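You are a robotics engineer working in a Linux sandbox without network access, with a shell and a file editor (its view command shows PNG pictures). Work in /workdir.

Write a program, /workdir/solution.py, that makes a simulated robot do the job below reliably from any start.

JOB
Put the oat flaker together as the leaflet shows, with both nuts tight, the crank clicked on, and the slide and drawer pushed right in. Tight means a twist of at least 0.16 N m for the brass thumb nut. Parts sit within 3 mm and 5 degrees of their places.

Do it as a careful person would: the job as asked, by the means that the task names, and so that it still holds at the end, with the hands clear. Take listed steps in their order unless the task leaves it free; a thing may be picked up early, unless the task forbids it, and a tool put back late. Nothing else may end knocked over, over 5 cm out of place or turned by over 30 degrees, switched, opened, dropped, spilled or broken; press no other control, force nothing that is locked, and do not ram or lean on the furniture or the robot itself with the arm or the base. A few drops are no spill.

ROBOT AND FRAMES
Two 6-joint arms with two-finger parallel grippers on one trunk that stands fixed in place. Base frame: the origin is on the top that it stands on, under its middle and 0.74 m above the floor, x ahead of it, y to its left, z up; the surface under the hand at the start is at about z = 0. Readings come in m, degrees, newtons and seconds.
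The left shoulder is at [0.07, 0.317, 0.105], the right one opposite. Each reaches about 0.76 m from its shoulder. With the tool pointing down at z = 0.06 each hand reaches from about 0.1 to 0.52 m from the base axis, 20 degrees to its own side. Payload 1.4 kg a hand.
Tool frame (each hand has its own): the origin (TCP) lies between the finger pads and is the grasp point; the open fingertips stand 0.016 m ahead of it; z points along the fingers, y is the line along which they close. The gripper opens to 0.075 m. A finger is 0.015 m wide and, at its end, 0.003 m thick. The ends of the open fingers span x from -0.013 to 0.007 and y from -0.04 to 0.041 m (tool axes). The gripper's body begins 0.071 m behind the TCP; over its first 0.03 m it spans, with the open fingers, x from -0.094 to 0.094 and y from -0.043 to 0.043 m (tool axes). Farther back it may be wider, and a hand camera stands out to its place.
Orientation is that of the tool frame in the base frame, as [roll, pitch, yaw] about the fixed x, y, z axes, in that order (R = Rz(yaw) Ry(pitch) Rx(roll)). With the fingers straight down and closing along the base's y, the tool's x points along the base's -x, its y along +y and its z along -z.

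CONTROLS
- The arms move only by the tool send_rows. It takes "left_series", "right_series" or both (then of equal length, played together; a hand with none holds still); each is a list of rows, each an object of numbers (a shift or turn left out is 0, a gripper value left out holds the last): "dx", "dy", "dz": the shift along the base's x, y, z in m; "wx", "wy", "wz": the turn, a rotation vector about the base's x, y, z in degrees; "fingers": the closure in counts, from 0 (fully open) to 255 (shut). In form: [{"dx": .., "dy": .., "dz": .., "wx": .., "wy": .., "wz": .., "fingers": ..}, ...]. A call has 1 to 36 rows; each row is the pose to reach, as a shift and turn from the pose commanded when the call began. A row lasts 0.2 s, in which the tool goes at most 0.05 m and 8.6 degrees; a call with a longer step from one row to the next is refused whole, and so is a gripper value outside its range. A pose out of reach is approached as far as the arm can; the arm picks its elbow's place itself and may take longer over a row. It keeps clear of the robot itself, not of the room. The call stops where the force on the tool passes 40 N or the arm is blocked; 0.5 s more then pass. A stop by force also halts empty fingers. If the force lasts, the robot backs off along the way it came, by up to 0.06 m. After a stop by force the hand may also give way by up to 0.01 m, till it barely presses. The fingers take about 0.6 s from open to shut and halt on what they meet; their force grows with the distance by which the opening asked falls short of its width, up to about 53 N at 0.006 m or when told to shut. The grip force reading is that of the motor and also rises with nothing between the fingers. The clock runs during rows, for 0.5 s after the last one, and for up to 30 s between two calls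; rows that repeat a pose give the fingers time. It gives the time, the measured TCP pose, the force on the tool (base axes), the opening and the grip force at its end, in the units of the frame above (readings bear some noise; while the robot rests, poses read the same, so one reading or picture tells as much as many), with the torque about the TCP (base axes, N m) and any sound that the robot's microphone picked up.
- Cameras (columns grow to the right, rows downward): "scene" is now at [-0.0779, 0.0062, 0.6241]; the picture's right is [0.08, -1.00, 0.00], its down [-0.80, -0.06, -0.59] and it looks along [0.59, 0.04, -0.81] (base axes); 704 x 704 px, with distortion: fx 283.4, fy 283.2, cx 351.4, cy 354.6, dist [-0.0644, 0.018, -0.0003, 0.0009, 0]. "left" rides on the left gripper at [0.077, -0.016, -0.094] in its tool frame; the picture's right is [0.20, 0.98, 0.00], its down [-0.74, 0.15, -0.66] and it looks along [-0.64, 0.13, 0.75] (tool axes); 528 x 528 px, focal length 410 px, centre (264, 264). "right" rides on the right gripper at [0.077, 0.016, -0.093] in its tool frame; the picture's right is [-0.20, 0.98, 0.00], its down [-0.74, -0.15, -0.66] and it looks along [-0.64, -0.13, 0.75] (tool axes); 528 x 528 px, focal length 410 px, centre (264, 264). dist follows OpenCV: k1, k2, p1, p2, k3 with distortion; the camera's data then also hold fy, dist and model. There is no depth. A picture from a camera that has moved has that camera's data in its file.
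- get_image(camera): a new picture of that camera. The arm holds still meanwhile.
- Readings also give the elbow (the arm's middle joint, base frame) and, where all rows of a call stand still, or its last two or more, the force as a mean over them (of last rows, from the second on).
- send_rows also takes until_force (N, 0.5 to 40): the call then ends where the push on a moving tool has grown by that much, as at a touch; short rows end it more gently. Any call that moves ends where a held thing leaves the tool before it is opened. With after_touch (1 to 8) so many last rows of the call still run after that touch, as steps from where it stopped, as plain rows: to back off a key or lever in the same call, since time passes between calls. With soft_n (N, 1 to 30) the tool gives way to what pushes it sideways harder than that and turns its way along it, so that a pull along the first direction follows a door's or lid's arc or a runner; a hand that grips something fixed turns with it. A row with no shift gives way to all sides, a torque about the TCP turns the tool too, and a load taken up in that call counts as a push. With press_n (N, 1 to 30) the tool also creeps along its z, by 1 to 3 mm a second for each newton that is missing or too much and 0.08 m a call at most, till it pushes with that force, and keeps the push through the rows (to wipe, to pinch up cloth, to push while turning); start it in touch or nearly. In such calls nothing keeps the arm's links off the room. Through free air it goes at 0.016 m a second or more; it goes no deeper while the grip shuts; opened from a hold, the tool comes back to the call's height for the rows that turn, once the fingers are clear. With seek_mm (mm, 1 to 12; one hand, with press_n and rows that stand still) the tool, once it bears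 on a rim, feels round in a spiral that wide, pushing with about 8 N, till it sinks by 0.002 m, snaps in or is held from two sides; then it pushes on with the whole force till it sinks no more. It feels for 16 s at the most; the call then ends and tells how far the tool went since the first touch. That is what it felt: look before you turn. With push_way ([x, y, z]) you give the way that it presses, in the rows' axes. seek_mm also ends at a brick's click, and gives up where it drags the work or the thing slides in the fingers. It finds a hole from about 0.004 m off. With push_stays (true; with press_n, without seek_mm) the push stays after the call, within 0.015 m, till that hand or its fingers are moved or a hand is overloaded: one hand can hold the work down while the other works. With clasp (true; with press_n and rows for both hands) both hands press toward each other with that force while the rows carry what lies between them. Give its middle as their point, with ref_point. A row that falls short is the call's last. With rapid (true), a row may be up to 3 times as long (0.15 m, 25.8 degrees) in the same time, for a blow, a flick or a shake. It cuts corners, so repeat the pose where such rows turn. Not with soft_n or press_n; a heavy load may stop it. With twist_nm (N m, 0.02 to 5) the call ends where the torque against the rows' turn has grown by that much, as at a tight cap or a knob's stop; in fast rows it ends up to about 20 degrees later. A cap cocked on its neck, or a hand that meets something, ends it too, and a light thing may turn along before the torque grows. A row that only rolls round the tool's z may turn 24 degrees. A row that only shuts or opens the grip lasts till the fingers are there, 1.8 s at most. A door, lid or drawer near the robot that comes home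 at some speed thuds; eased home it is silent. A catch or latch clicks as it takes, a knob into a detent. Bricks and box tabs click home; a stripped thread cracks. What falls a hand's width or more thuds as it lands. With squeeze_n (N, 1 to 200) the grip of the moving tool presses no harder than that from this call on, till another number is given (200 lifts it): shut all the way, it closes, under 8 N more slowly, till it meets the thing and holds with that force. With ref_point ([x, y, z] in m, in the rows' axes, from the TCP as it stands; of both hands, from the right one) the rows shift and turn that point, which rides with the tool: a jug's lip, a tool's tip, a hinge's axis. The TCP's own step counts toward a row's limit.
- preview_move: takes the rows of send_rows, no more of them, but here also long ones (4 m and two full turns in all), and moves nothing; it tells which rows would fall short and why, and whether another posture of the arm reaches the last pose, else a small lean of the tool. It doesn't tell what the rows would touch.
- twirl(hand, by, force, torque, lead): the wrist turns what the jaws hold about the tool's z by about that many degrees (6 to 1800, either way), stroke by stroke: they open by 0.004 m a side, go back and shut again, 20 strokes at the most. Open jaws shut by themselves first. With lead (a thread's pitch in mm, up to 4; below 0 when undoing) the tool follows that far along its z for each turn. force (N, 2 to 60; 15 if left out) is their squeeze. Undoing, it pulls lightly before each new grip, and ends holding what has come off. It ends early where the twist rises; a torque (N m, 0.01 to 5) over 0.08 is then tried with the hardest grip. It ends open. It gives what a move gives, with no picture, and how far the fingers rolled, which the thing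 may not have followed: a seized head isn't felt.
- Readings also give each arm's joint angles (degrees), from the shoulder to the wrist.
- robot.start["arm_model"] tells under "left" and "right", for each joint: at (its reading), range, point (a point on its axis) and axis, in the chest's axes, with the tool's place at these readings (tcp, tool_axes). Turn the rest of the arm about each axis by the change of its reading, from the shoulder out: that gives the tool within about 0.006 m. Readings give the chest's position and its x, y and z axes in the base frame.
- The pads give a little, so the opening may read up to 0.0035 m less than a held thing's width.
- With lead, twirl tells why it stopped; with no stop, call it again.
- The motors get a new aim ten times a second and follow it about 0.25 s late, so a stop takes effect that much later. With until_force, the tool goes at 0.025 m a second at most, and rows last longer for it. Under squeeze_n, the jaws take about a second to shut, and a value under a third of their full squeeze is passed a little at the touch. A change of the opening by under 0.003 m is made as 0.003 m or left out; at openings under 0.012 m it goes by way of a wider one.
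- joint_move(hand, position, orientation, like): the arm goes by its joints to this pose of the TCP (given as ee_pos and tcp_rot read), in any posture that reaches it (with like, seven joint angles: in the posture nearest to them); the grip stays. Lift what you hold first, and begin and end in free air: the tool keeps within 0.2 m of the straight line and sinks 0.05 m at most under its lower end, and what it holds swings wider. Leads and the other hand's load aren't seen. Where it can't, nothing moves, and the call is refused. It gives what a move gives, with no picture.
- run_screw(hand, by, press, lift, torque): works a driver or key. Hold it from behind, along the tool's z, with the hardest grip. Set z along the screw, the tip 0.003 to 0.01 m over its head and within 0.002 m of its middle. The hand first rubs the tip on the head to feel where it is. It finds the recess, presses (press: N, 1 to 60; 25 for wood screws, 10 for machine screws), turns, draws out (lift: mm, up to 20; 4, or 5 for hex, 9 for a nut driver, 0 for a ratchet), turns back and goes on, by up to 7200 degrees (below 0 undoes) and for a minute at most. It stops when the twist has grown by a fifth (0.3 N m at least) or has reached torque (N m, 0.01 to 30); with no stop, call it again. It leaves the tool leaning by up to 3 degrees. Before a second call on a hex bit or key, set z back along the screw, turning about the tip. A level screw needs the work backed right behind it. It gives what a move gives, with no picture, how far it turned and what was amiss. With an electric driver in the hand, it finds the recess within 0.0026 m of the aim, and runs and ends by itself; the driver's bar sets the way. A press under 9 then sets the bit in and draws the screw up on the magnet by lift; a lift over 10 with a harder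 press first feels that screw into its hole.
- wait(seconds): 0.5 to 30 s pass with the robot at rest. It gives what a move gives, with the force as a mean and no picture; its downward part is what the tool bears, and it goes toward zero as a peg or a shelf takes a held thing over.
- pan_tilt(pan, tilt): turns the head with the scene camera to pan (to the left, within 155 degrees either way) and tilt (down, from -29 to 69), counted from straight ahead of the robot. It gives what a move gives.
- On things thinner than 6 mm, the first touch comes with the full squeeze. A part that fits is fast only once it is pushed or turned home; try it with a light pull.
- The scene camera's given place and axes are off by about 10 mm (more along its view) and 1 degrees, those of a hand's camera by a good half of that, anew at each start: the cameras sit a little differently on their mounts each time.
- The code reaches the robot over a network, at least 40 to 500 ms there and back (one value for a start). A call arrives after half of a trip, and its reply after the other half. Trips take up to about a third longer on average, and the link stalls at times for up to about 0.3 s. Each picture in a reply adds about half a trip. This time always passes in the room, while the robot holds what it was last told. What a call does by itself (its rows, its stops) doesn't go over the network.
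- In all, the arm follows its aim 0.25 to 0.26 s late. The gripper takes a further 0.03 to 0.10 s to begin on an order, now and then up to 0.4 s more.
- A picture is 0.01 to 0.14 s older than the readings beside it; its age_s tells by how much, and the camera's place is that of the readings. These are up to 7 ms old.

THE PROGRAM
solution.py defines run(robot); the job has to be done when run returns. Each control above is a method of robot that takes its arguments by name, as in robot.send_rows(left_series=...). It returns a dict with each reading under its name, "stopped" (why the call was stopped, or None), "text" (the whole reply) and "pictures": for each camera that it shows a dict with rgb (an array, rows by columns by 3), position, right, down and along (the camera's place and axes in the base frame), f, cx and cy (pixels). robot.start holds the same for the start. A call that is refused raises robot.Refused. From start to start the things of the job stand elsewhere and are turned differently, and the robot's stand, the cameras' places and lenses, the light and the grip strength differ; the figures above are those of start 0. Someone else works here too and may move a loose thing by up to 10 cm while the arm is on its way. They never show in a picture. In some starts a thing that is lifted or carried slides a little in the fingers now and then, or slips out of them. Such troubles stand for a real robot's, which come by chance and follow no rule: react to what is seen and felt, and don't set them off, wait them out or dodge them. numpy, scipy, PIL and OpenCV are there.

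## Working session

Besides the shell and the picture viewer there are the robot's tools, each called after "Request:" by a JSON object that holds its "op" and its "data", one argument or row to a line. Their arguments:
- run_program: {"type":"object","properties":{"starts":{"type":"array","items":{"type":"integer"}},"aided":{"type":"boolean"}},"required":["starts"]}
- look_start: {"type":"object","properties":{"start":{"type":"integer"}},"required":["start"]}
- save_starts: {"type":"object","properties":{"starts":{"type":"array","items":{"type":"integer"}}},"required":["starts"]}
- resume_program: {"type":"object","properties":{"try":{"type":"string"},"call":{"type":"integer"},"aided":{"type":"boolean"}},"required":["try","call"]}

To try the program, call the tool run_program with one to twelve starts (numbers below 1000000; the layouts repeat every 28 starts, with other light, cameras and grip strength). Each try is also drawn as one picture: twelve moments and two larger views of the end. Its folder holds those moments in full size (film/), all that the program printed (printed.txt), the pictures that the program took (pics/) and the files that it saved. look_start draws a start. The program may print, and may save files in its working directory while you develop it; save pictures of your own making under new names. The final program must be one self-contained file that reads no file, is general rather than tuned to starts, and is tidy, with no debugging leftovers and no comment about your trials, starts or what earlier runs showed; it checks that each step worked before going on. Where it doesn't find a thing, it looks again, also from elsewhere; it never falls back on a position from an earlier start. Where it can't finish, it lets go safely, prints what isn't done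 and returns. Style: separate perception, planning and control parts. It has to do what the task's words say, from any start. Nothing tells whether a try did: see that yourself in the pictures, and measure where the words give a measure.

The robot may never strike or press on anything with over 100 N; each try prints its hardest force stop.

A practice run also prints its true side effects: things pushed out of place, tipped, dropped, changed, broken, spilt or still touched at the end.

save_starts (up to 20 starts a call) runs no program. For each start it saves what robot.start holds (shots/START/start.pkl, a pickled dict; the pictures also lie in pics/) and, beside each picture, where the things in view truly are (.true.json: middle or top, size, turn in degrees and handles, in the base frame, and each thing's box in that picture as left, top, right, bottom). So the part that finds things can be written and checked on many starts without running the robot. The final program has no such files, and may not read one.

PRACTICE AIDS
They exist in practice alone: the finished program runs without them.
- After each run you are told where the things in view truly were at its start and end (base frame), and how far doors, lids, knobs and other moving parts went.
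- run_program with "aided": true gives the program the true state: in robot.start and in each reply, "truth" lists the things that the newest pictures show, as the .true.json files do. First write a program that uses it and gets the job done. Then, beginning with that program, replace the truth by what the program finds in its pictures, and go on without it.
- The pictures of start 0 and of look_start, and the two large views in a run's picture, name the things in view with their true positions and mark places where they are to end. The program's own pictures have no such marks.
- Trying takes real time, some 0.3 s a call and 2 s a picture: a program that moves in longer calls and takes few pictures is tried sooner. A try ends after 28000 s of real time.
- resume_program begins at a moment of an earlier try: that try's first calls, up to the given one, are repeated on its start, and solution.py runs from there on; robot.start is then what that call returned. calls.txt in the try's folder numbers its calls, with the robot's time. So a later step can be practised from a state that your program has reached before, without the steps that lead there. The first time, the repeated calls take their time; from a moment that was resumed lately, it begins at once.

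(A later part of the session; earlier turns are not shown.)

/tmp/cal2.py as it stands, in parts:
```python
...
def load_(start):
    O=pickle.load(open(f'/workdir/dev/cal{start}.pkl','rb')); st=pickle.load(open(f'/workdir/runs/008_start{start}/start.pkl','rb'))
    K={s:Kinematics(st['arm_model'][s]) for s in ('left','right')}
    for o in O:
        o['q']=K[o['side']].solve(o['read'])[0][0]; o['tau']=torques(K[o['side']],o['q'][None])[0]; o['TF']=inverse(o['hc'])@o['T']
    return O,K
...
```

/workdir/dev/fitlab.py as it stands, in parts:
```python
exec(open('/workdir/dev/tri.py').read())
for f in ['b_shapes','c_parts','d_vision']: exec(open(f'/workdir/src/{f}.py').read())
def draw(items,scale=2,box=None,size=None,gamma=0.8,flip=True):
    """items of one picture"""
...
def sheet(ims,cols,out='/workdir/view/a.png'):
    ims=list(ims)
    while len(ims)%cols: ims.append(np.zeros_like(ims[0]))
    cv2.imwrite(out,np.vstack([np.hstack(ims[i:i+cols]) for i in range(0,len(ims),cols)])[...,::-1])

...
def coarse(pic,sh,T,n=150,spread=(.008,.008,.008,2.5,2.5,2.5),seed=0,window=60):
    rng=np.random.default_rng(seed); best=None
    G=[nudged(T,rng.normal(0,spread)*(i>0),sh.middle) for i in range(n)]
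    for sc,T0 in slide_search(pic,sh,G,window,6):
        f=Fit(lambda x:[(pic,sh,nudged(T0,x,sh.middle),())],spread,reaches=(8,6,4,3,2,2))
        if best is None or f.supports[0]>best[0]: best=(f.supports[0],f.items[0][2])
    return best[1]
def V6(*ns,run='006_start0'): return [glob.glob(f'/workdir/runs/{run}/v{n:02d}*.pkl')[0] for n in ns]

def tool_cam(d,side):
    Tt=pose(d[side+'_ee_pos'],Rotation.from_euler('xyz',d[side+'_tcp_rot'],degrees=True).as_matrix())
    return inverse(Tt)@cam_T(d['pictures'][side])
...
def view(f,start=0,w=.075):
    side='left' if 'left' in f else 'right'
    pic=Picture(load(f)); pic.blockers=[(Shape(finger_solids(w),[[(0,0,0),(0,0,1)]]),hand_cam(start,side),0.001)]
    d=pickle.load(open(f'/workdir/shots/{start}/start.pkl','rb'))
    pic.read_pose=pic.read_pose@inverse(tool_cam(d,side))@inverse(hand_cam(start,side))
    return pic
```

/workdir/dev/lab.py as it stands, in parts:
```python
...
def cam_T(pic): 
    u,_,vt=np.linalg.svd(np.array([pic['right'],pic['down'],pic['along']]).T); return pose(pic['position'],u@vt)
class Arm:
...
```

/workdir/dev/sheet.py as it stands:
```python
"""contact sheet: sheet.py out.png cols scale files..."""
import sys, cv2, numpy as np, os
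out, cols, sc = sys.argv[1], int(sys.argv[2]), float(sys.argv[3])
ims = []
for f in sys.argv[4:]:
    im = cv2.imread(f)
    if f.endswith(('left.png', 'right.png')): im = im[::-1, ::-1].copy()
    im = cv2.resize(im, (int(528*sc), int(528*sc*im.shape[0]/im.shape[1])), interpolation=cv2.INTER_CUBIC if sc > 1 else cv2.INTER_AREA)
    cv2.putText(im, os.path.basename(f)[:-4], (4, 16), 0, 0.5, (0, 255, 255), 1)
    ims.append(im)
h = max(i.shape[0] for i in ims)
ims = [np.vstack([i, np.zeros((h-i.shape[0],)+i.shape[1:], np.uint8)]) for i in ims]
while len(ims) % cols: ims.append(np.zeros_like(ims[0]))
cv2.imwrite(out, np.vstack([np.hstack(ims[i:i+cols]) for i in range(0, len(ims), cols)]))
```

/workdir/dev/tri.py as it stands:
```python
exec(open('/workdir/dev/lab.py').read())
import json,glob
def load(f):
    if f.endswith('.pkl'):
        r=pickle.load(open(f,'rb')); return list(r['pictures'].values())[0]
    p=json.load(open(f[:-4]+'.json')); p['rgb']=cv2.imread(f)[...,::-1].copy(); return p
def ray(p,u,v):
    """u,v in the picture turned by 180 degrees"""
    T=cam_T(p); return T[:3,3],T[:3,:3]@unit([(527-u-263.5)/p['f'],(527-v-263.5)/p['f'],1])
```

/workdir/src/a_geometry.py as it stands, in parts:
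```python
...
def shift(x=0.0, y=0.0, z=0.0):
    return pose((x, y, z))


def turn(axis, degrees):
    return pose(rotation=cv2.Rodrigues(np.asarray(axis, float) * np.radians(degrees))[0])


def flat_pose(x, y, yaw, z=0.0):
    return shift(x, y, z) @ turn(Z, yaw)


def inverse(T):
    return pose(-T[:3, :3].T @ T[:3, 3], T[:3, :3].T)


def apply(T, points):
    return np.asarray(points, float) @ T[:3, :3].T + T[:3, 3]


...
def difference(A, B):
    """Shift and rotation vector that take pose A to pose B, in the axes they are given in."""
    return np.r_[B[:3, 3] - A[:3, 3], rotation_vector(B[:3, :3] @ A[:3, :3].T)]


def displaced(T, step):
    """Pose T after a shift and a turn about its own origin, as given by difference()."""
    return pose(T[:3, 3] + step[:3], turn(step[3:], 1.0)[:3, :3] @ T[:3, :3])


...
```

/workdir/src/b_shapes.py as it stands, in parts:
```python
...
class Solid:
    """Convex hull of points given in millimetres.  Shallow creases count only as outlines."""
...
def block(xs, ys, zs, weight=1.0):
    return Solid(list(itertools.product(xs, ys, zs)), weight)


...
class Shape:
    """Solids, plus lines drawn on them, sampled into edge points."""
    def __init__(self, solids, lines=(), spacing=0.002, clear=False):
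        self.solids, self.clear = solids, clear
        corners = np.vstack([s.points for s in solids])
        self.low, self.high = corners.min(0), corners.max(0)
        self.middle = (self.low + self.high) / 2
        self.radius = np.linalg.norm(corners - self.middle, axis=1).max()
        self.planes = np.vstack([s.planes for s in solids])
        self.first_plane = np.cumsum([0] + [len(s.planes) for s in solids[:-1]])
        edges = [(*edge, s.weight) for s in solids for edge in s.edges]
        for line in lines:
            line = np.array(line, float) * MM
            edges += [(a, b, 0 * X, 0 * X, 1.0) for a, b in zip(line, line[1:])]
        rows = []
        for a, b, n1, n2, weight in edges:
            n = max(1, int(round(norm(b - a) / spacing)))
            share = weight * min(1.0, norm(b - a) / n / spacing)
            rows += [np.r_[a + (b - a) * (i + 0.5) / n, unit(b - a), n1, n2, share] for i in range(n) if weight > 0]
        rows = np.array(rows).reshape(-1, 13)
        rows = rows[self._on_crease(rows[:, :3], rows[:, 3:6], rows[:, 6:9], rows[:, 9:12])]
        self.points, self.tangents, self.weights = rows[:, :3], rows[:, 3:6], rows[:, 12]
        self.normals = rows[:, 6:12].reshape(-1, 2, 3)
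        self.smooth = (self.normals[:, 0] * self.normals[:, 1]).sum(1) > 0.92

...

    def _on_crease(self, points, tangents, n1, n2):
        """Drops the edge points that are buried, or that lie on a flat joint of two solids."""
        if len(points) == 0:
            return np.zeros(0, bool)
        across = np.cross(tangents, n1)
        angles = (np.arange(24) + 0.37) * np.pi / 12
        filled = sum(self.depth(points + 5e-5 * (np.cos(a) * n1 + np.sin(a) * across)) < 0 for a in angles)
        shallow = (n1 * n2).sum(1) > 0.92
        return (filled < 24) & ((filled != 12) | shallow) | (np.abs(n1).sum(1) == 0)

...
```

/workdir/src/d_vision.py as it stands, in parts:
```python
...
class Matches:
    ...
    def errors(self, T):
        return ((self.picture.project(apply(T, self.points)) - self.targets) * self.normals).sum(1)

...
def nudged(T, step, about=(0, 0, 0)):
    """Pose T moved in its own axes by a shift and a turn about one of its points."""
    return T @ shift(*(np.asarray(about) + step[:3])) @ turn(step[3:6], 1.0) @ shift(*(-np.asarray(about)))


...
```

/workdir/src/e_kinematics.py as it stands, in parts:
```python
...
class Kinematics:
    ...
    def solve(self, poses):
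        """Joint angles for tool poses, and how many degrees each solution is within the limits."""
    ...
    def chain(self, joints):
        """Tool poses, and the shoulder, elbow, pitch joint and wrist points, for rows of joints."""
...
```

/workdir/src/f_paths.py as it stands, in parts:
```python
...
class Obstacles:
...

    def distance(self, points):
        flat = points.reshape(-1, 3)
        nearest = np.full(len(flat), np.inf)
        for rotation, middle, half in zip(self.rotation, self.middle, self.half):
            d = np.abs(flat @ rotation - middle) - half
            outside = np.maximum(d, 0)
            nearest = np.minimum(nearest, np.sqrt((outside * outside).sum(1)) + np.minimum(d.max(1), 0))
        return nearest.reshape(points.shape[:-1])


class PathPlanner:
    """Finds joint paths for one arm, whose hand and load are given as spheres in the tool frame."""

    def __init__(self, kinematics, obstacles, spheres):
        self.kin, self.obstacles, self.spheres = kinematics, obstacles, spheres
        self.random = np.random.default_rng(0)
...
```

```bash
cd /workdir; cat > /tmp/cal3.py <<'EOF'
exec(open('/tmp/cal2.py').read().split('def fit(')[0])
def fit(start,use,show=False):
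    O,K=load_(start); F0=pickle.load(open('/workdir/dev/frames.pkl','rb'))[start]
    for o in O: o['dir']=np.tanh((K[o['side']].solve(o['cmd'])[0][0]-o['q'])/0.15)
    sp=dict(off=[2]*6,sag=[0,.1,.1,1,1,1],base=[.005]*3+[1]*3,tool=[.002]*3+[.5]*3,lash=[.2]*6,glash=[0,0,0,.2,.2,.2])
    S=np.concatenate([np.array(sp[k],float)*(k in use) for k in sp]); n=len(S)
    G=np.array([.01,.01,1,.003*('tilt' in use),1.*('tilt' in use),1.*('tilt' in use),.01*('size' in use)])
    def res(x,raw=False):
        g=x[:7]*G
        F=flat_pose(F0[0,3]+g[0],F0[1,3]+g[1],g[2],g[3])@turn([g[4],g[5],0],1); R=[]
        for i,s in enumerate(K):
            p=x[7+i*n:7+(i+1)*n]*S; oo=[o for o in O if o['side']==s]
            q=np.array([o['q'] for o in oo]); tau=np.array([o['tau'] for o in oo]); dr=np.array([o['dir'] for o in oo])
            k=K[s]
            T=k.chain(q+p[:6]+p[6:12]*tau+p[24:30]*dr+p[30:36]*np.tanh(tau/.05))[0]
            B=shift(*k.base)@nudged(np.eye(4),p[12:18])@shift(*-k.base)
            for t,o in zip(T,oo):
                C=o['T'].copy(); C[:3,3]*=1+g[6]
                R.append(difference(nudged(B@t,p[18:24]),F@inverse(C)@o['hc'])*[1e3,1e3,1e3,1,1,1]*(0.4 if o['small'] and not raw else 1))
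        R=np.array(R)
        return R if raw else np.r_[(R/[.4,.4,.4,.1,.1,.1]).ravel(),x*np.r_[.3,.3,.3,np.ones(4+2*n)]]
    x=least_squares(res,np.zeros(7+2*n),max_nfev=4).x; R=res(x,True)
    print(start,use,'rms',np.round(R.std(0),2))
    if show:
        print(' frame',x[:7]*G*[1e3,1e3,1,1e3,1,1,100],O[0]['last']['chest axes'],O[0]['last']['chest position'])
        for i in range(2):
            p=x[7+i*n:7+(i+1)*n]*S; print(' off',p[:6].round(2),'sag',p[6:12].round(2),'base',(p[12:18]*[1e3,1e3,1e3,1,1,1]).round(1),'tool',(p[18:24]*[1e3,1e3,1e3,1,1,1]).round(1),'lash',p[24:30].round(2),p[33:].round(2))
    return O,R,x
for start in (1,2,3):
    for use in (['off','sag','tool','tilt'],['off','sag','tool','tilt','size'],['off','sag','tool','tilt','size','lash','glash'],['off','sag','tool','tilt','size','lash','glash','base']): O,R,x=fit(start,use,len(use) in(7,8))
EOF
OMP_NUM_THREADS=1 python3 /tmp/cal3.py
```

```text
1 ['off', 'sag', 'tool', 'tilt'] rms [0.52 0.42 0.28 0.06 0.08 0.13]
1 ['off', 'sag', 'tool', 'tilt', 'size'] rms [0.52 0.42 0.28 0.06 0.08 0.13]
1 ['off', 'sag', 'tool', 'tilt', 'size', 'lash', 'glash'] rms [0.3  0.29 0.28 0.06 0.07 0.09]
 frame [ -8.4813 -11.1559   1.1631  -2.8147  -0.1862   0.7167   0.0952] [[1.0, 0.0, 0.0], [0.0, 1.0, 0.0], [0.0, 0.0, 1.0]] [0.0001, 0.0001, 0.1051]
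 off [ 1.44 -0.19  1.33  1.17  0.97  0.59] sag [ 0.    0.04 -0.02  0.37  0.16 -0.3 ] base [ 0.  0.  0. -0. -0. -0.] tool [-2.1 -0.8 -0.  -0.1  0.1  0.1] lash [-0.03 -0.01  0.   -0.    0.04 -0.02] [0.02 0.15 0.07]
 off [ 1.36 -0.19 -0.   -0.91  1.11  2.55] sag [-0.    0.08 -0.03  0.65  1.12  0.1 ] base [ 0. -0.  0. -0. -0. -0.] tool [-0.1 -0.5 -0.2  0.1  0.1  0.2] lash [-0.13 -0.04 -0.03 -0.01 -0.02 -0.06] [-0.01  0.09 -0.03]
1 ['off', 'sag', 'tool', 'tilt', 'size', 'lash', 'glash', 'base'] rms [0.29 0.28 0.22 0.06 0.07 0.09]
 frame [ -7.4477 -10.8749   1.0322  -0.5909   0.0259   0.2529   0.2399] [[1.0, 0.0, 0.0], [0.0, 1.0, 0.0], [0.0, 0.0, 1.0]] [0.0001, 0.0001, 0.1051]
 off [ 0.99 -0.12  0.9   1.36  1.04  0.48] sag [-0.    0.03  0.01  0.28 -0.   -0.27] base [ 1.7  2.1  0.2  0.4 -0.5  0.2] tool [-1.9 -1.  -0.4 -0.1  0.   0.1] lash [-0.04 -0.02 -0.01 -0.    0.04 -0.03] [0.02 0.14 0.07]
 off [ 1.03  0.   -0.   -1.29  1.13  2.6 ] sag [-0.    0.04 -0.01  0.49  0.62  0.12] base [-1.6 -1.8  1.5 -0.2 -0.2  0.3] tool [-0.3 -0.4  0.   0.1 -0.   0.2] lash [-0.12 -0.03 -0.02  0.   -0.01 -0.06] [-0.01  0.06 -0.02]
2 ['off', 'sag', 'tool', 'tilt'] rms [0.47 0.66 0.41 0.09 0.08 0.13]
2 ['off', 'sag', 'tool', 'tilt', 'size'] rms [0.47 0.65 0.41 0.09 0.08 0.13]
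2 ['off', 'sag', 'tool', 'tilt', 'size', 'lash', 'glash'] rms [0.42 0.54 0.4  0.08 0.08 0.1 ]
 frame [-1.792  -8.8673 -0.4209  1.2002  0.1112  0.2857 -0.5341] [[1.0, 0.0, 0.0], [0.0, 1.0, 0.0], [0.0, 0.0, 1.0]] [-0.0002, -0.0001, 0.1051]
 off [-0.43 -0.51  0.48  0.31 -0.46 -1.85] sag [ 0.    0.06 -0.11  0.63  0.44  0.19] base [ 0. -0.  0. -0.  0.  0.] tool [-0.4 -0.9  0.9 -0.1  0.  -0.1] lash [-0.12 -0.02 -0.02  0.01  0.01  0.  ] [-0.03  0.17  0.03]
 off [-1.2  -0.6   1.39  0.9  -1.5   0.9 ] sag [ 0.    0.06 -0.1   0.37  0.49  0.04] base [-0. -0.  0.  0. -0.  0.] tool [-1.4  0.5 -0.1  0.1  0.   0. ] lash [-0.13 -0.02 -0.   -0.01 -0.02 -0.02] [0.04 0.07 0.  ]
2 ['off', 'sag', 'tool', 'tilt', 'size', 'lash', 'glash', 'base'] rms [0.4  0.45 0.22 0.08 0.07 0.09]
 frame [-0.7488 -9.2935 -0.4572 -0.2459 -0.0884  0.182  -0.1043] [[1.0, 0.0, 0.0], [0.0, 1.0, 0.0], [0.0, 0.0, 1.0]] [-0.0002, -0.0001, 0.1051]
 off [-0.45 -0.17 -0.54 -0.1  -0.44 -1.96] sag [ 0.    0.04  0.05  0.42 -0.07  0.24] base [-1.1  4.   0.9  0.1  0.1 -0.1] tool [-0.1 -0.8  1.7 -0.1 -0.1 -0.1] lash [-0.15 -0.04  0.   -0.01  0.01 -0.01] [0.01 0.16 0.05]
 off [-0.77 -0.11  0.5   0.86 -1.63  1.25] sag [-0.    0.05  0.    0.35  0.55  0.08] base [ 1.1 -3.8 -0.2 -0.3 -0.4 -0.2] tool [-1.   0.9  0.4  0.1  0.   0. ] lash [-0.14 -0.02 -0.   -0.01 -0.02 -0.03] [0.06 0.04 0.01]
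3 ['off', 'sag', 'tool', 'tilt'] rms [0.46 0.63 0.41 0.12 0.11 0.14]
3 ['off', 'sag', 'tool', 'tilt', 'size'] rms [0.46 0.63 0.41 0.12 0.11 0.14]
3 ['off', 'sag', 'tool', 'tilt', 'size', 'lash', 'glash'] rms [0.33 0.45 0.41 0.11 0.1  0.08]
 frame [ 3.3546 -6.6508  0.0873 -6.6832 -0.2478  1.1811  0.3255] [[1.0, 0.0, 0.0], [0.0, 1.0, 0.0], [0.0, 0.0, 1.0]] [0.0001, -0.0, 0.105]
 off [ 0.55  0.39  0.67 -0.86  1.72 -2.02] sag [-0.    0.06 -0.02  0.6   0.75 -0.3 ] base [-0.  0.  0.  0. -0. -0.] tool [-1.3  0.6  0.5 -0.1  0.1 -0.2] lash [-0.13 -0.01 -0.02  0.01  0.02  0.03] [ 0.09  0.17 -0.02]
 off [ 0.4   0.41  0.38 -1.25  1.02 -0.33] sag [-0.    0.08 -0.01  0.53  1.11  0.02] base [-0. -0.  0.  0. -0.  0.] tool [ 0.  -0.3 -1.1  0.1  0.1 -0. ] lash [-0.16 -0.02 -0.03 -0.03 -0.03 -0.04] [-0.07  0.09 -0.04]
3 ['off', 'sag', 'tool', 'tilt', 'size', 'lash', 'glash', 'base'] rms [0.34 0.43 0.37 0.11 0.1  0.08]
 frame [ 4.4321 -5.6442  0.1024 -1.3441 -0.0645  0.3725  0.2812] [[1.0, 0.0, 0.0], [0.0, 1.0, 0.0], [0.0, 0.0, 1.0]] [0.0001, -0.0, 0.105]
 off [ 0.42  0.32  0.58 -0.73  1.76 -2.07] sag [ 0.    0.05 -0.03  0.49  0.33 -0.27] base [ 0.8  1.8  1.5  0.4 -0.7  0.1] tool [-1.5  0.6  0.1 -0.1 -0.  -0.2] lash [-0.13 -0.02 -0.02  0.01  0.02  0.03] [0.09 0.17 0.01]
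 off [ 0.35  0.33  0.23 -1.56  1.   -0.29] sag [-0.    0.04  0.03  0.27  0.33 -0.17] base [-0.9 -1.6  2.3 -0.3 -0.4  0.1] tool [-0.6 -0.4 -0.9  0.1 -0.1  0. ] lash [-0.16 -0.02 -0.02 -0.01 -0.02 -0.04] [-0.02  0.09  0.  ]
```

```bash
cd /workdir; python3 dev/sheet.py view/a.png 3 1.0 runs/006_start0/v{31,32,33,35,36,37}*.png
```

```text
(no output)
```

View /workdir/view/a.png

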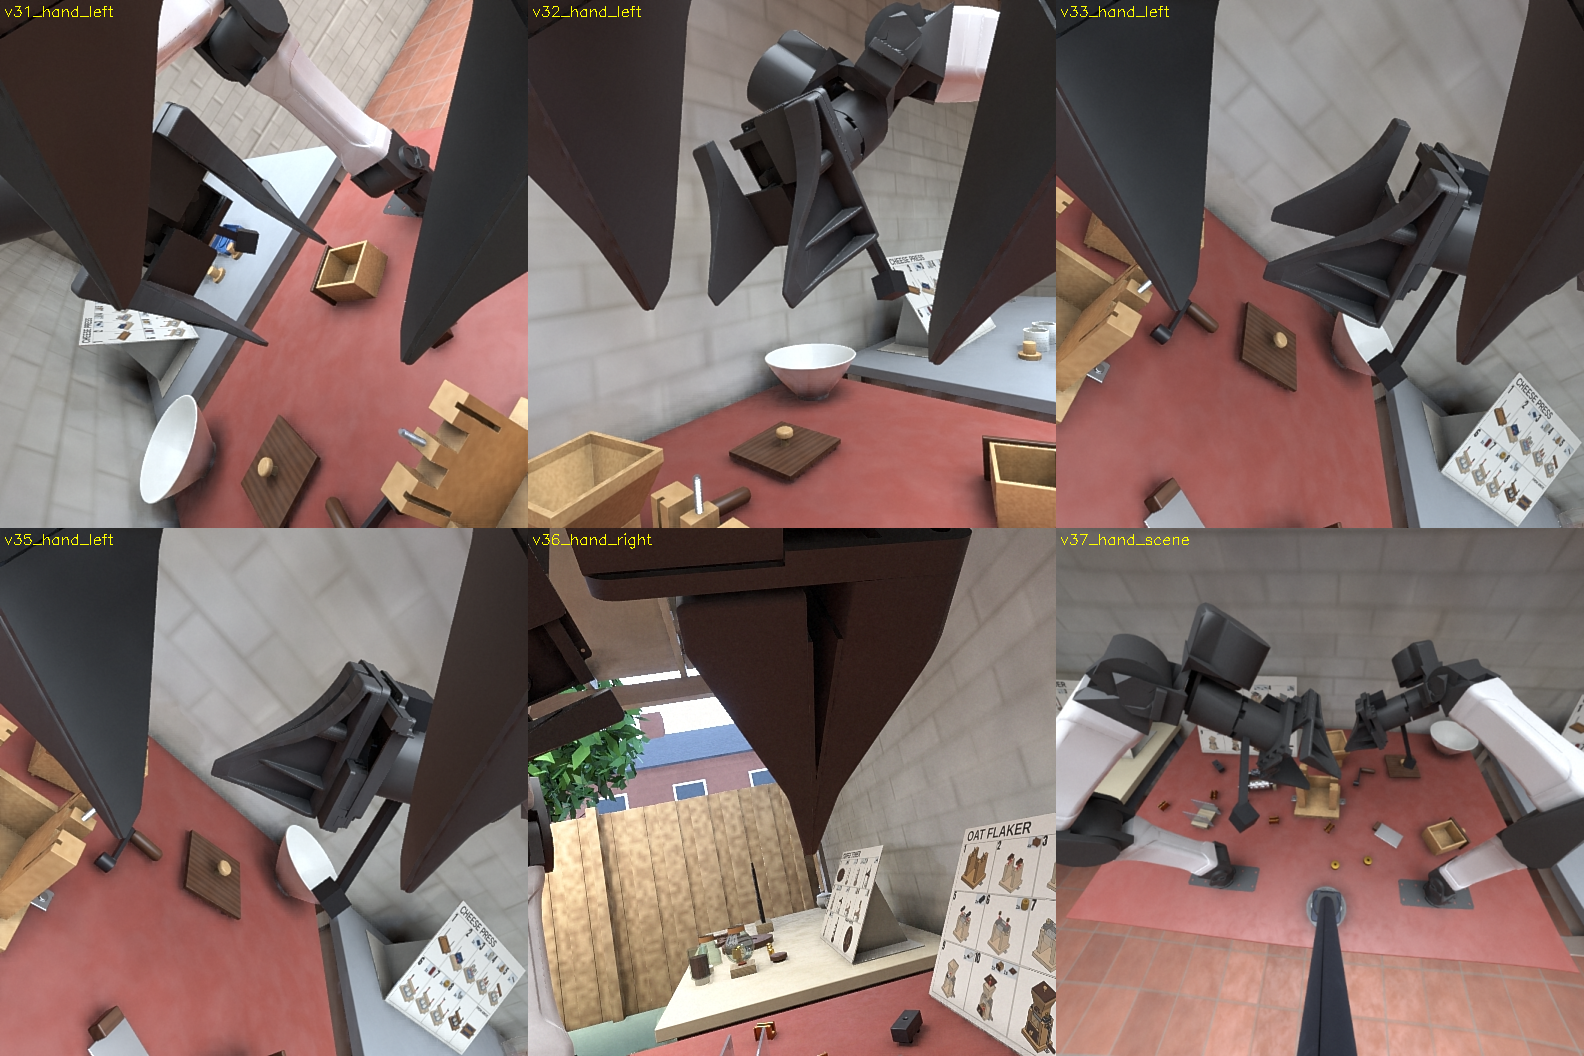

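View /workdir/runs/008_start1/film.png

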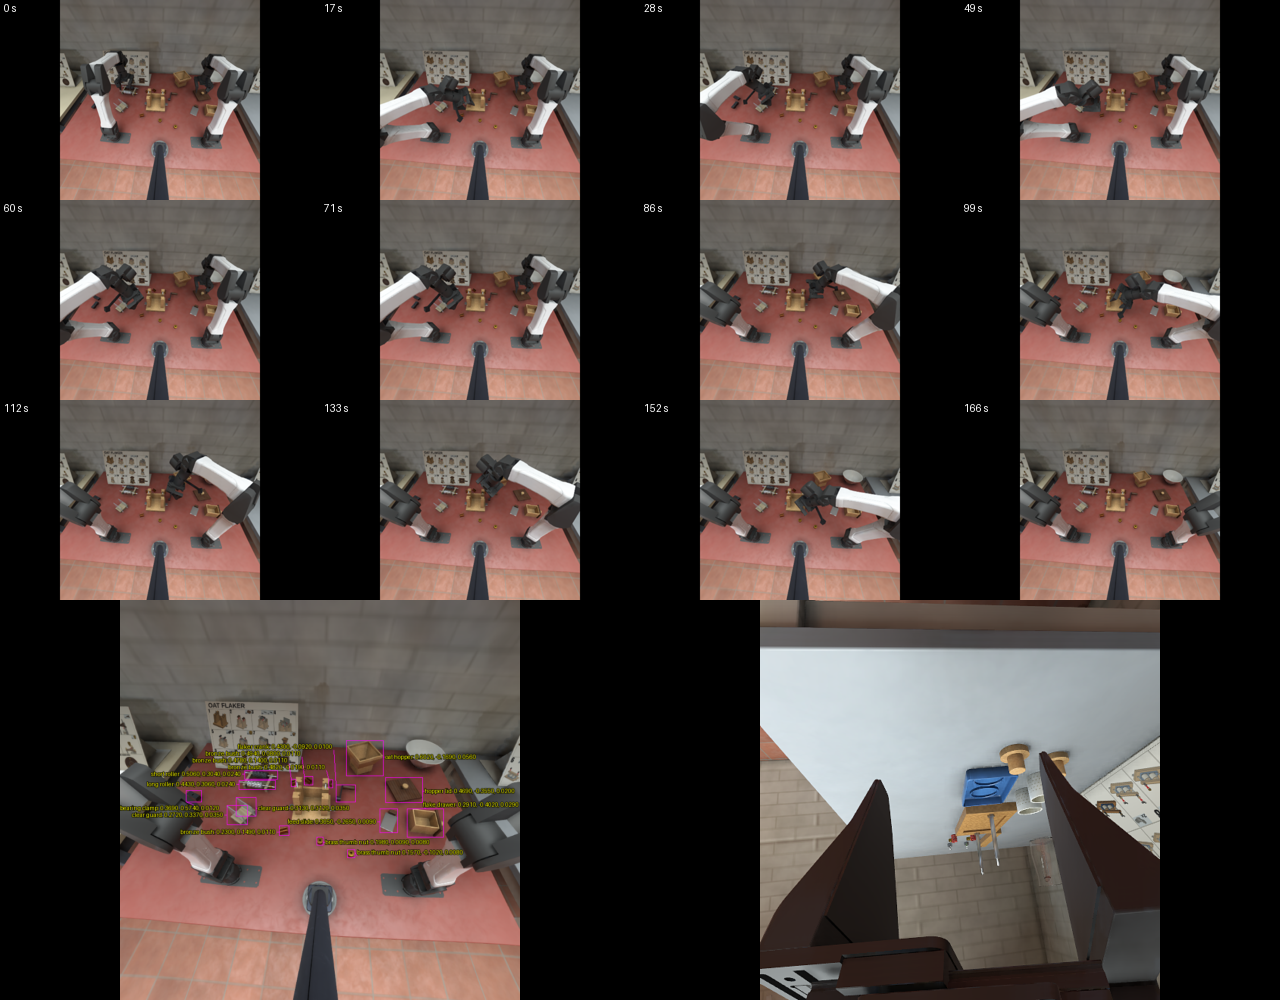

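```bash
cd /workdir; cat > /tmp/h.py <<'EOF'
exec(open('/workdir/dev/fitlab.py').read())
st=pickle.load(open('shots/0/start.pkl','rb'))
TR=cam_T(load(V6(36)[0]))@inverse(tool_cam(st,'right'))
def hand(w):
    S=[]
    for s in (1,-1):
        f=lambda P:(np.array(P,float)+[0,w/2,0])*[1,s,1]
        knee=[(-28,1,-11.6),(-28,5,-11.6),(7,0.5,-11.6),(7,7.55,-11.6)]
        S+=[Solid(f([*FINGER_OUTLINE[1:5],(-4.2,2.7,15.6),*knee])),Solid(f(knee+[(7,26,-55),(7,2.5,-55),(-66,3,-55),(-66,12,-55)])),Solid(f([(7,26,-55),(7,2.5,-55),(-92,3,-68),(-92,12,-68),(-92,3,-56),(-92,12,-56),(7,26,-68),(7,2.5,-68)]))]
    S+=[block((-94,8),(-43,43),(-88,-71)),rod(2,(-44,0),30,(-88,-135)),block((70,95),(4,28),(-112,-88)),]
    return Shape(S)
ims=[]
for n,w in ((32,75),(33,75),(35,0)):
    pic=view(V6(n)[0]); sh=hand(w); T=inverse(pic.read_pose)@TR
    T=coarse(pic,sh,T,100,window=90); ims.append(draw([(pic,sh,T,())],size=800,gamma=.55))
sheet(ims,3)
EOF
python3 /tmp/h.py
```

```text
(no output)
```

View /workdir/view/a.png

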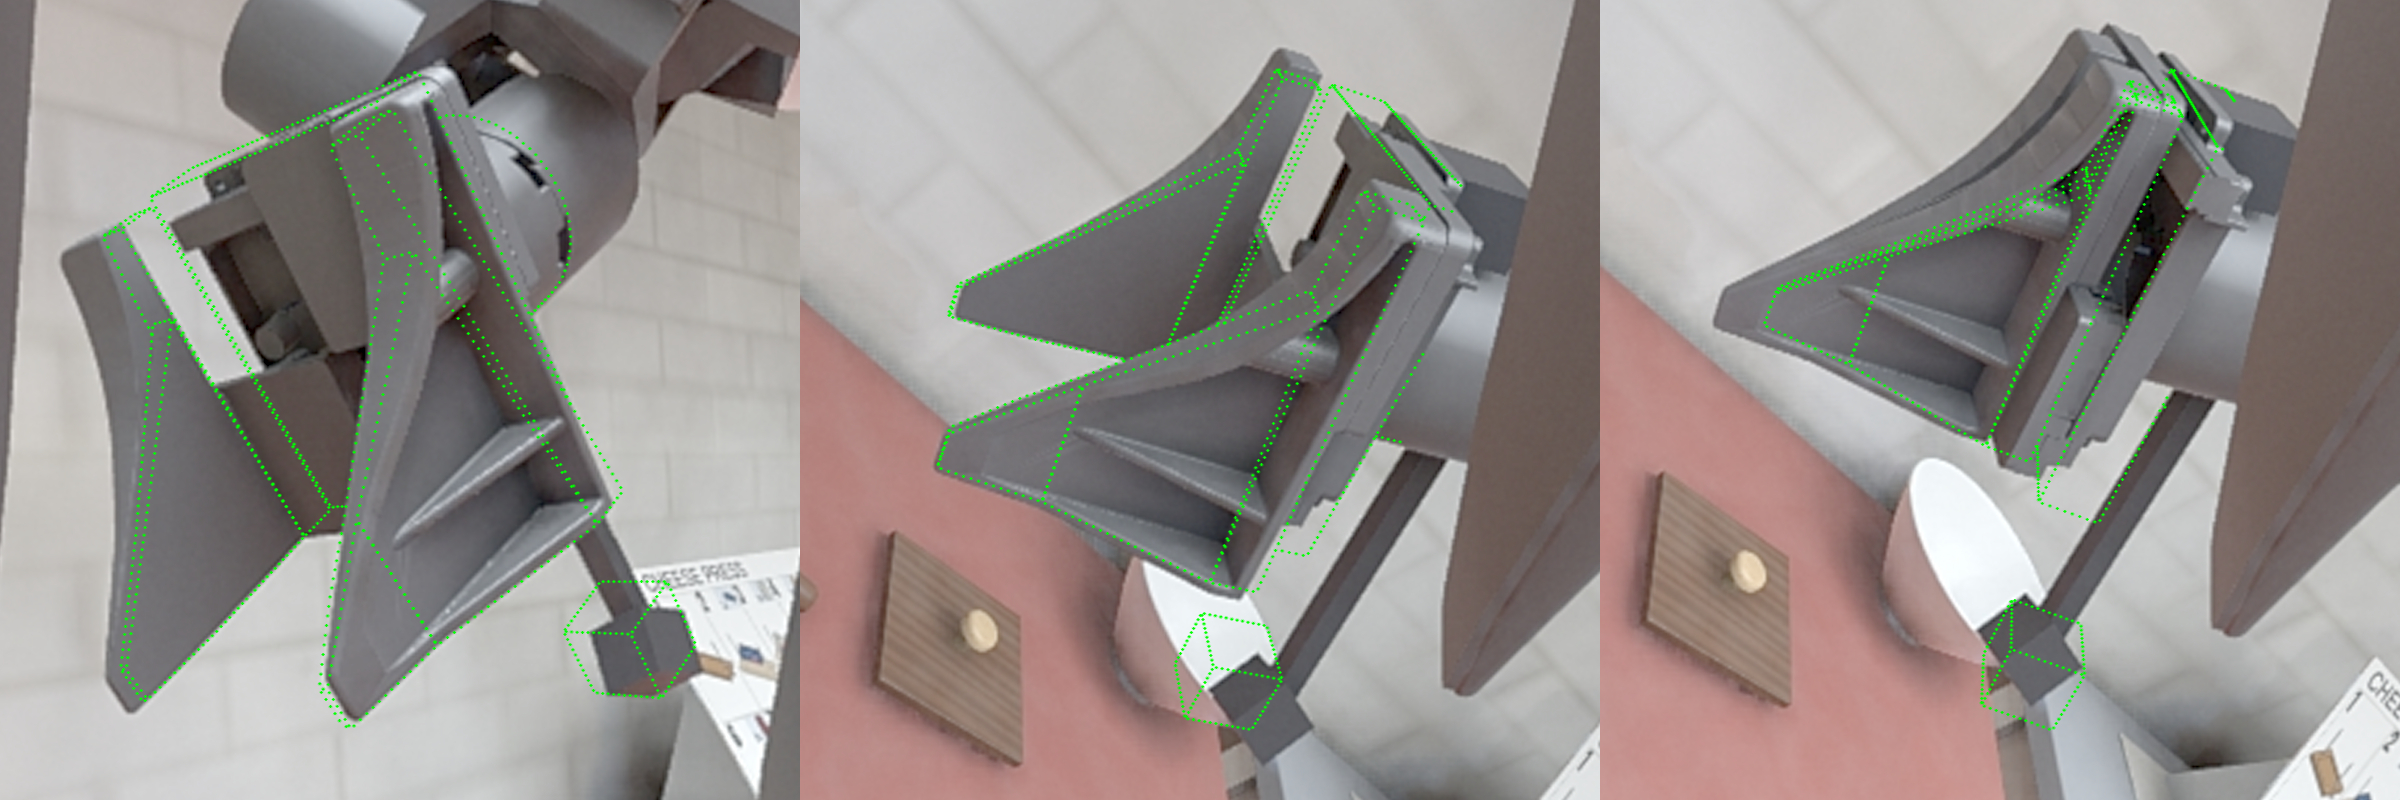

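```bash
cd /workdir; cat > /tmp/fr.py <<'EOF'
exec(open('/tmp/cal2.py').read().split('def fit(')[0])
np.set_printoptions(precision=2)
for start in (1,2,3):
    O,K=load_(start)
    for s in K:
        oo=[o for o in O if o['side']==s]; q=np.array([o['q'] for o in oo]); c=K[s].solve([o['cmd'] for o in oo])[0]; tau=np.array([o['tau'] for o in oo])
        e=(c-q)[1:22]; d=np.sign(np.diff(c,axis=0))[:21]; big=np.abs(np.diff(c,axis=0))[:21]>3
        r=[]
        for j in range(6):
            A=np.c_[np.ones(21),d[:,j]][big[:,j]]; x=np.linalg.lstsq(A,e[big[:,j],j],rcond=None)[0]; r.append('%5.2f %5.2f (%.2f)'%(*x,np.std(e[big[:,j],j]-A@x)))
        print(start,s[0],' | '.join(r))
print(np.c_[np.diff(c,axis=0)[:21].round(0),e])
print(np.c_[(c-c[21])[21:],(q-c[21])[21:]])
EOF
python3 /tmp/fr.py
```

```text
1 l -0.21  0.20 (0.27) | -0.26  0.36 (0.13) |  0.11  0.45 (0.22) |  0.03  0.27 (0.18) |  0.00  0.40 (0.25) | -0.18  0.32 (0.26)
1 r -0.00  0.22 (0.12) |  0.26  0.36 (0.27) | -0.18  0.34 (0.38) | -0.18  0.42 (0.27) | -0.01  0.32 (0.13) |  0.03  0.35 (0.19)
2 l  0.28  0.34 (0.28) | -0.19  0.64 (0.35) |  0.10  0.56 (0.56) |  0.16  0.37 (0.33) |  0.18  0.32 (0.19) |  0.34  0.50 (0.35)
2 r -0.13  0.22 (0.20) |  0.13  0.33 (0.32) | -0.12  0.54 (0.25) |  0.09  0.39 (0.20) | -0.03  0.42 (0.20) | -0.13  0.28 (0.24)
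3 l -0.26  0.17 (0.16) |  0.15  0.36 (0.18) | -0.22  0.42 (0.28) | -0.00  0.27 (0.19) | -0.11  0.32 (0.23) | -0.26  0.28 (0.17)
3 r -0.00  0.27 (0.15) |  0.14  0.38 (0.23) | -0.06  0.52 (0.33) | -0.12  0.38 (0.16) |  0.00  0.36 (0.15) | -0.02  0.28 (0.15)
[[  -0.      5.      7.     -4.    -16.     36.     -0.01    0.45    0.47   -0.62   -0.47    0.45]
 [  40.     -3.     -5.      8.     58.     28.      0.22    0.38    0.37    0.16    0.39    0.1 ]
 [ -10.    -28.     35.    -31.    -14.      1.     -0.52   -0.21    0.15   -0.39   -0.36   -0.04]
 [ -10.      3.     -9.      1.     -3.    -62.     -0.23    0.34   -0.73    0.33   -0.23   -0.39]
 [ -16.     -6.     14.     -8.    -26.     30.     -0.28   -0.34    0.45   -0.5    -0.34    0.46]
 [   3.     12.    -11.      7.     -1.     13.      0.21    0.46   -0.53    0.09   -0.31    0.26]
 [  22.      4.    -16.     14.     38.    -27.      0.4     0.75   -1.28    0.65    0.5    -0.23]
 [ -15.      6.     -5.     -4.    -20.    -35.     -0.12    0.73   -0.81   -0.41   -0.53   -0.14]
 [  18.    -23.     23.     -7.     -4.    155.      0.24   -0.4     0.51   -0.45    0.02    0.27]
 [ -10.     28.    -39.     19.    -15.     43.      0.1     0.34   -0.21    0.06   -0.2     0.08]
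 [  -8.    -14.     27.     -8.     -1.    -83.     -0.27   -0.71    0.89   -0.81   -0.25   -0.38]
 [  11.     14.    -18.      9.     31.    -72.      0.35    0.45   -0.62    0.22    0.33   -0.06]
 [  -5.     -3.      2.     -1.     -5.     -3.     -0.17   -0.18   -0.09    0.1    -0.39   -0.24]
 [  12.    -29.     43.    -32.     -1.     78.      0.01   -0.11    0.13   -0.28    0.12    0.03]
 [  -5.     28.    -45.     34.     13.    -89.     -0.47    0.64   -0.68    0.2     0.13   -0.52]
 [ -27.    -27.     47.    -36.    -61.    106.     -0.24   -0.09    0.43   -0.57   -0.57    0.35]
 [  36.     -8.      1.      3.     48.      1.      0.4    -0.02    0.21    0.46    0.47    0.33]
 [ -15.     34.    -44.     30.    -20.      6.     -0.32    0.61   -0.64    0.23   -0.57    0.13]
 [  10.    -10.     11.     -2.     27.    -58.      0.33   -0.57    0.47   -0.19    0.43   -0.51]
 [ -25.    -16.     30.    -30.    -45.     42.     -0.45   -0.43    0.64   -0.48   -0.26    0.42]
 [  17.     23.    -41.     31.     46.   -103.      0.21    0.47   -0.76    0.28    0.24   -0.27]]
[[ 0.    0.    0.    0.    0.    0.   -0.21 -0.47  0.76 -0.28 -0.24  0.27]
 [-1.22  1.1  -0.99 -0.41 -0.46 -1.16 -0.98  0.61 -0.19 -0.25 -0.26 -0.77]
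 [ 0.    0.    0.    0.    0.    0.   -0.17  0.56 -0.18 -0.22 -0.14 -0.18]
 [ 1.27 -1.06  0.93  0.45  0.48  1.22  0.96 -0.42  0.48  0.21  0.14  0.8 ]
 [ 0.    0.    0.    0.    0.    0.    0.26 -0.28  0.36  0.21  0.13  0.27]
 [ 1.16  1.33 -1.27  0.23  0.44  1.11  0.77  0.92 -0.34  0.22  0.19  0.75]
 [ 0.    0.    0.    0.    0.    0.    0.19  0.71 -0.26  0.18  0.13  0.17]
 [-1.21 -1.3   1.21 -0.2  -0.46 -1.15 -1.13 -0.73  0.92  0.18 -0.12 -0.9 ]
 [ 0.    0.    0.    0.    0.    0.   -0.29 -0.34  0.53  0.18 -0.08 -0.28]
 [ 0.04 -2.81  3.75 -4.03  0.09 -0.76 -0.28 -2.44  3.7  -3.82 -0.17 -0.46]
 [ 0.   -0.    0.   -0.    0.    0.   -0.39 -0.54  0.72 -0.37 -0.1  -0.42]
 [ 1.64  0.33  0.64 -0.37  3.61  1.63  1.42 -0.23  0.8  -0.42  3.35  1.23]
 [ 0.   -0.    0.   -0.    0.    0.    0.38 -0.1   0.63 -0.1   0.51  0.37]
 [-0.03  0.51 -0.69  0.17 -0.01  2.97  0.15  0.08 -0.11  0.08  0.05  2.76]
 [ 0.   -0.    0.   -0.    0.    0.    0.15  0.07  0.03 -0.05  0.18  0.41]]
```

```bash
cd /workdir; head -5 runs/008_start1/calls.txt | cut -c1-200
mkdir -p old; mv src/e_kinematics.py src/f_paths.py old/; cp src/*.py old/; sed -i "s#/workdir/src/#/workdir/old/#" dev/lab.py dev/fitlab.py; git init -q 2>/dev/null; mv src/d_vision.py src/f_vision.py
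cat > src/d_kinematics.py <<'EOF'
# =====================================================================================
# Kinematics
# =====================================================================================


class Kinematics:
    """Closed-form model of one arm.  Joint rows are [base, shoulder, elbow, pitch, yaw, roll], as read.

    Its errors are the joints' offsets (6), the mount's and the tool's displacement (6 each) and the
    sag of three joints.  Without errors it is the model that the robot itself uses.
    """

    SHOULDER = np.array([0.02, 0.105])
    UPPER, FORE, FORE_BEND, WRIST = 0.264, float(np.hypot(0.245, 0.06)), 13.761, 0.074
    TCP_FROM_WRIST = np.array([0.044, 0.0, 0.1663])
    USUAL_ERRORS = np.r_[np.zeros(18), 1, 1, 1]
    ERROR_SPREADS = np.r_[1.5, 0.6, 0.8, 1.3, 1.5, 1.8, [0.002] * 3, 0.4, 0.6, 0.01, [0.0012] * 3, [0.2] * 3, [0.3] * 3]

    def __init__(self, description, errors=np.zeros(21)):
        self.description, self.errors = description, errors
        self.mount = displaced(shift(*description["point"][0][:2]), errors[6:12])
        self.tool = shift(*self.TCP_FROM_WRIST) @ displaced(np.eye(4), errors[12:18])
        limits = np.array(description["range"], float)[[0, 1, 3, 4, 5, 6]]
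        limits[[0, 5]] *= np.sign(description["axis"][0][2])
        self.low, self.high = limits.min(1), limits.max(1)
        self.low[4], self.high[4] = 15, 165

    def _misreading(self, q):
        a = np.radians(q)
        lean = a[:, 1:4].sum(1)
        slant = np.cos(lean) * np.cos(a[:, 4])
        sag = np.zeros_like(q)
        sag[:, 1] = self.errors[18] * (0.37 * np.sin(a[:, 1]) + 0.27 * np.sin(a[:, 1] + a[:, 2] - 0.24))
        sag[:, 3] = self.errors[19] * 0.64 * np.sin(lean)
        sag[:, 4] = -self.errors[20] * (0.25 * slant + 0.12 * np.tanh(10 * slant))
        return self.errors[:6] + sag

    def solve(self, poses):
        """Joint angles for tool poses, and how many degrees each solution is within the limits."""
        T = inverse(self.mount) @ np.asarray(poses).reshape(-1, 4, 4) @ inverse(self.tool)
        tx, tz, wrist = T[:, :3, 0], T[:, :3, 2], T[:, :3, 3]
        azimuth = np.arctan2(wrist[:, 1], wrist[:, 0])
        out = np.stack([np.cos(azimuth), np.sin(azimuth), 0 * azimuth], 1)
        lean = np.arctan2((tz * out).sum(1), tz[:, 2]) % (2 * np.pi)
        r = np.hypot(wrist[:, 0], wrist[:, 1]) - self.WRIST * np.sin(lean) - self.SHOULDER[0]
        h = wrist[:, 2] - self.WRIST * np.cos(lean) - self.SHOULDER[1]
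        cosine = (r * r + h * h - self.UPPER ** 2 - self.FORE ** 2) / (2 * self.UPPER * self.FORE)
        bend = np.arccos(np.clip(cosine, -1, 1))
        shoulder = np.arctan2(r, h) - np.arctan2(self.FORE * np.sin(bend), self.UPPER + self.FORE * np.cos(bend))
        hinge = out * np.cos(lean)[:, None] - Z * np.sin(lean)[:, None]
        yaw = np.arccos(np.clip((tz * np.cross(Z, out)).sum(1), -1, 1))
        roll = np.arctan2((np.cross(hinge, tx) * tz).sum(1), (hinge * tx).sum(1))
        true = np.degrees(np.stack([azimuth, shoulder, bend, lean - shoulder - bend, yaw, roll], 1))
        true += [0, 0, self.FORE_BEND, -self.FORE_BEND, 0, 0]
        q = true - self._misreading(true - self.errors[:6])
        margin = np.minimum(q - self.low, self.high - q).min(1)
        return q, np.minimum(margin, (0.965 - cosine) * 100)

    def chain(self, joints):
        """Tool poses, and the shoulder, elbow, pitch joint and wrist points, for rows of joints."""
        q = np.asarray(joints, float).reshape(-1, 6)
        a = np.radians(q + self._misreading(q))
        out = np.stack([np.cos(a[:, 0]), np.sin(a[:, 0]), 0 * a[:, 0]], 1)

        def link(angle):
            return out * np.sin(angle)[:, None] + Z * np.cos(angle)[:, None]

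        lean = a[:, 1:4].sum(1)
        shoulder = out * self.SHOULDER[0] + Z * self.SHOULDER[1]
        elbow = shoulder + self.UPPER * link(a[:, 1])
        pitch = elbow + self.FORE * link(a[:, 1] + a[:, 2] - np.radians(self.FORE_BEND))
        wrist = pitch + self.WRIST * link(lean)
        tz = link(lean) * np.sin(a[:, 4:5]) + np.cross(Z, out) * np.cos(a[:, 4:5])
        hinge = link(lean + np.pi / 2)
        tx = hinge * np.cos(a[:, 5:6]) + np.cross(tz, hinge) * np.sin(a[:, 5:6])
        T = np.tile(np.eye(4), (len(a), 1, 1))
        T[:, :3] = np.stack([tx, np.cross(tz, tx), tz, wrist], 2)
        return self.mount @ T @ self.tool, apply(self.mount, np.stack([shoulder, elbow, pitch, wrist], 1))

    def tool_pose(self, joints):
        return self.chain(joints)[0][0]
EOF
python3 - <<'EOF'
import re
p='/workdir/src/b_shapes.py'; s=open(p).read()
s=s.replace('''        self.first_plane = np.cumsum([0] + [len(s.planes) for s in solids[:-1]])
''','''        self.first_plane = np.cumsum([0] + [len(s.planes) for s in solids[:-1]])
        self.boxes = np.array([(s.points.min(0), s.points.max(0)) for s in solids])
        self.corners = corners
''')
s=s.replace('''    def _on_crease(''','''    def distance(self, points):
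        """Like depth, but close to the true distance off edges and corners too."""
        heights = np.maximum.reduceat(points @ self.planes[:, :3].T + self.planes[:, 3], self.first_plane, axis=1)
        beyond = np.maximum(np.maximum(self.boxes[:, 0] - points[:, None], points[:, None] - self.boxes[:, 1]), 0)
        return np.where(heights > 0, np.maximum(heights, np.sqrt((beyond * beyond).sum(2))), heights).min(1)

    @functools.cached_property
    def spheres(self):
        """Rows of x, y, z, radius that stand for the shape when it is carried."""
        points = np.vstack([self.corners, self.points])
        cells = np.round(points / np.clip(self.radius / 5, 0.008, 0.018))
        points = points[np.unique(cells, axis=0, return_index=True)[1]]
        return np.c_[points, np.zeros(len(points))]

    def _on_crease(''')
open(p,'w').write(s)
EOF
python3 dev/sheet.py view/a.png 3 1.0 runs/006_start0/v{06,07,19,20,15,09}*.png
```

```text
1 4.8 s send_rows
2 5.0 s get_image
3 9.5 s send_rows
4 9.6 s get_image
5 11.0 s send_rows
```

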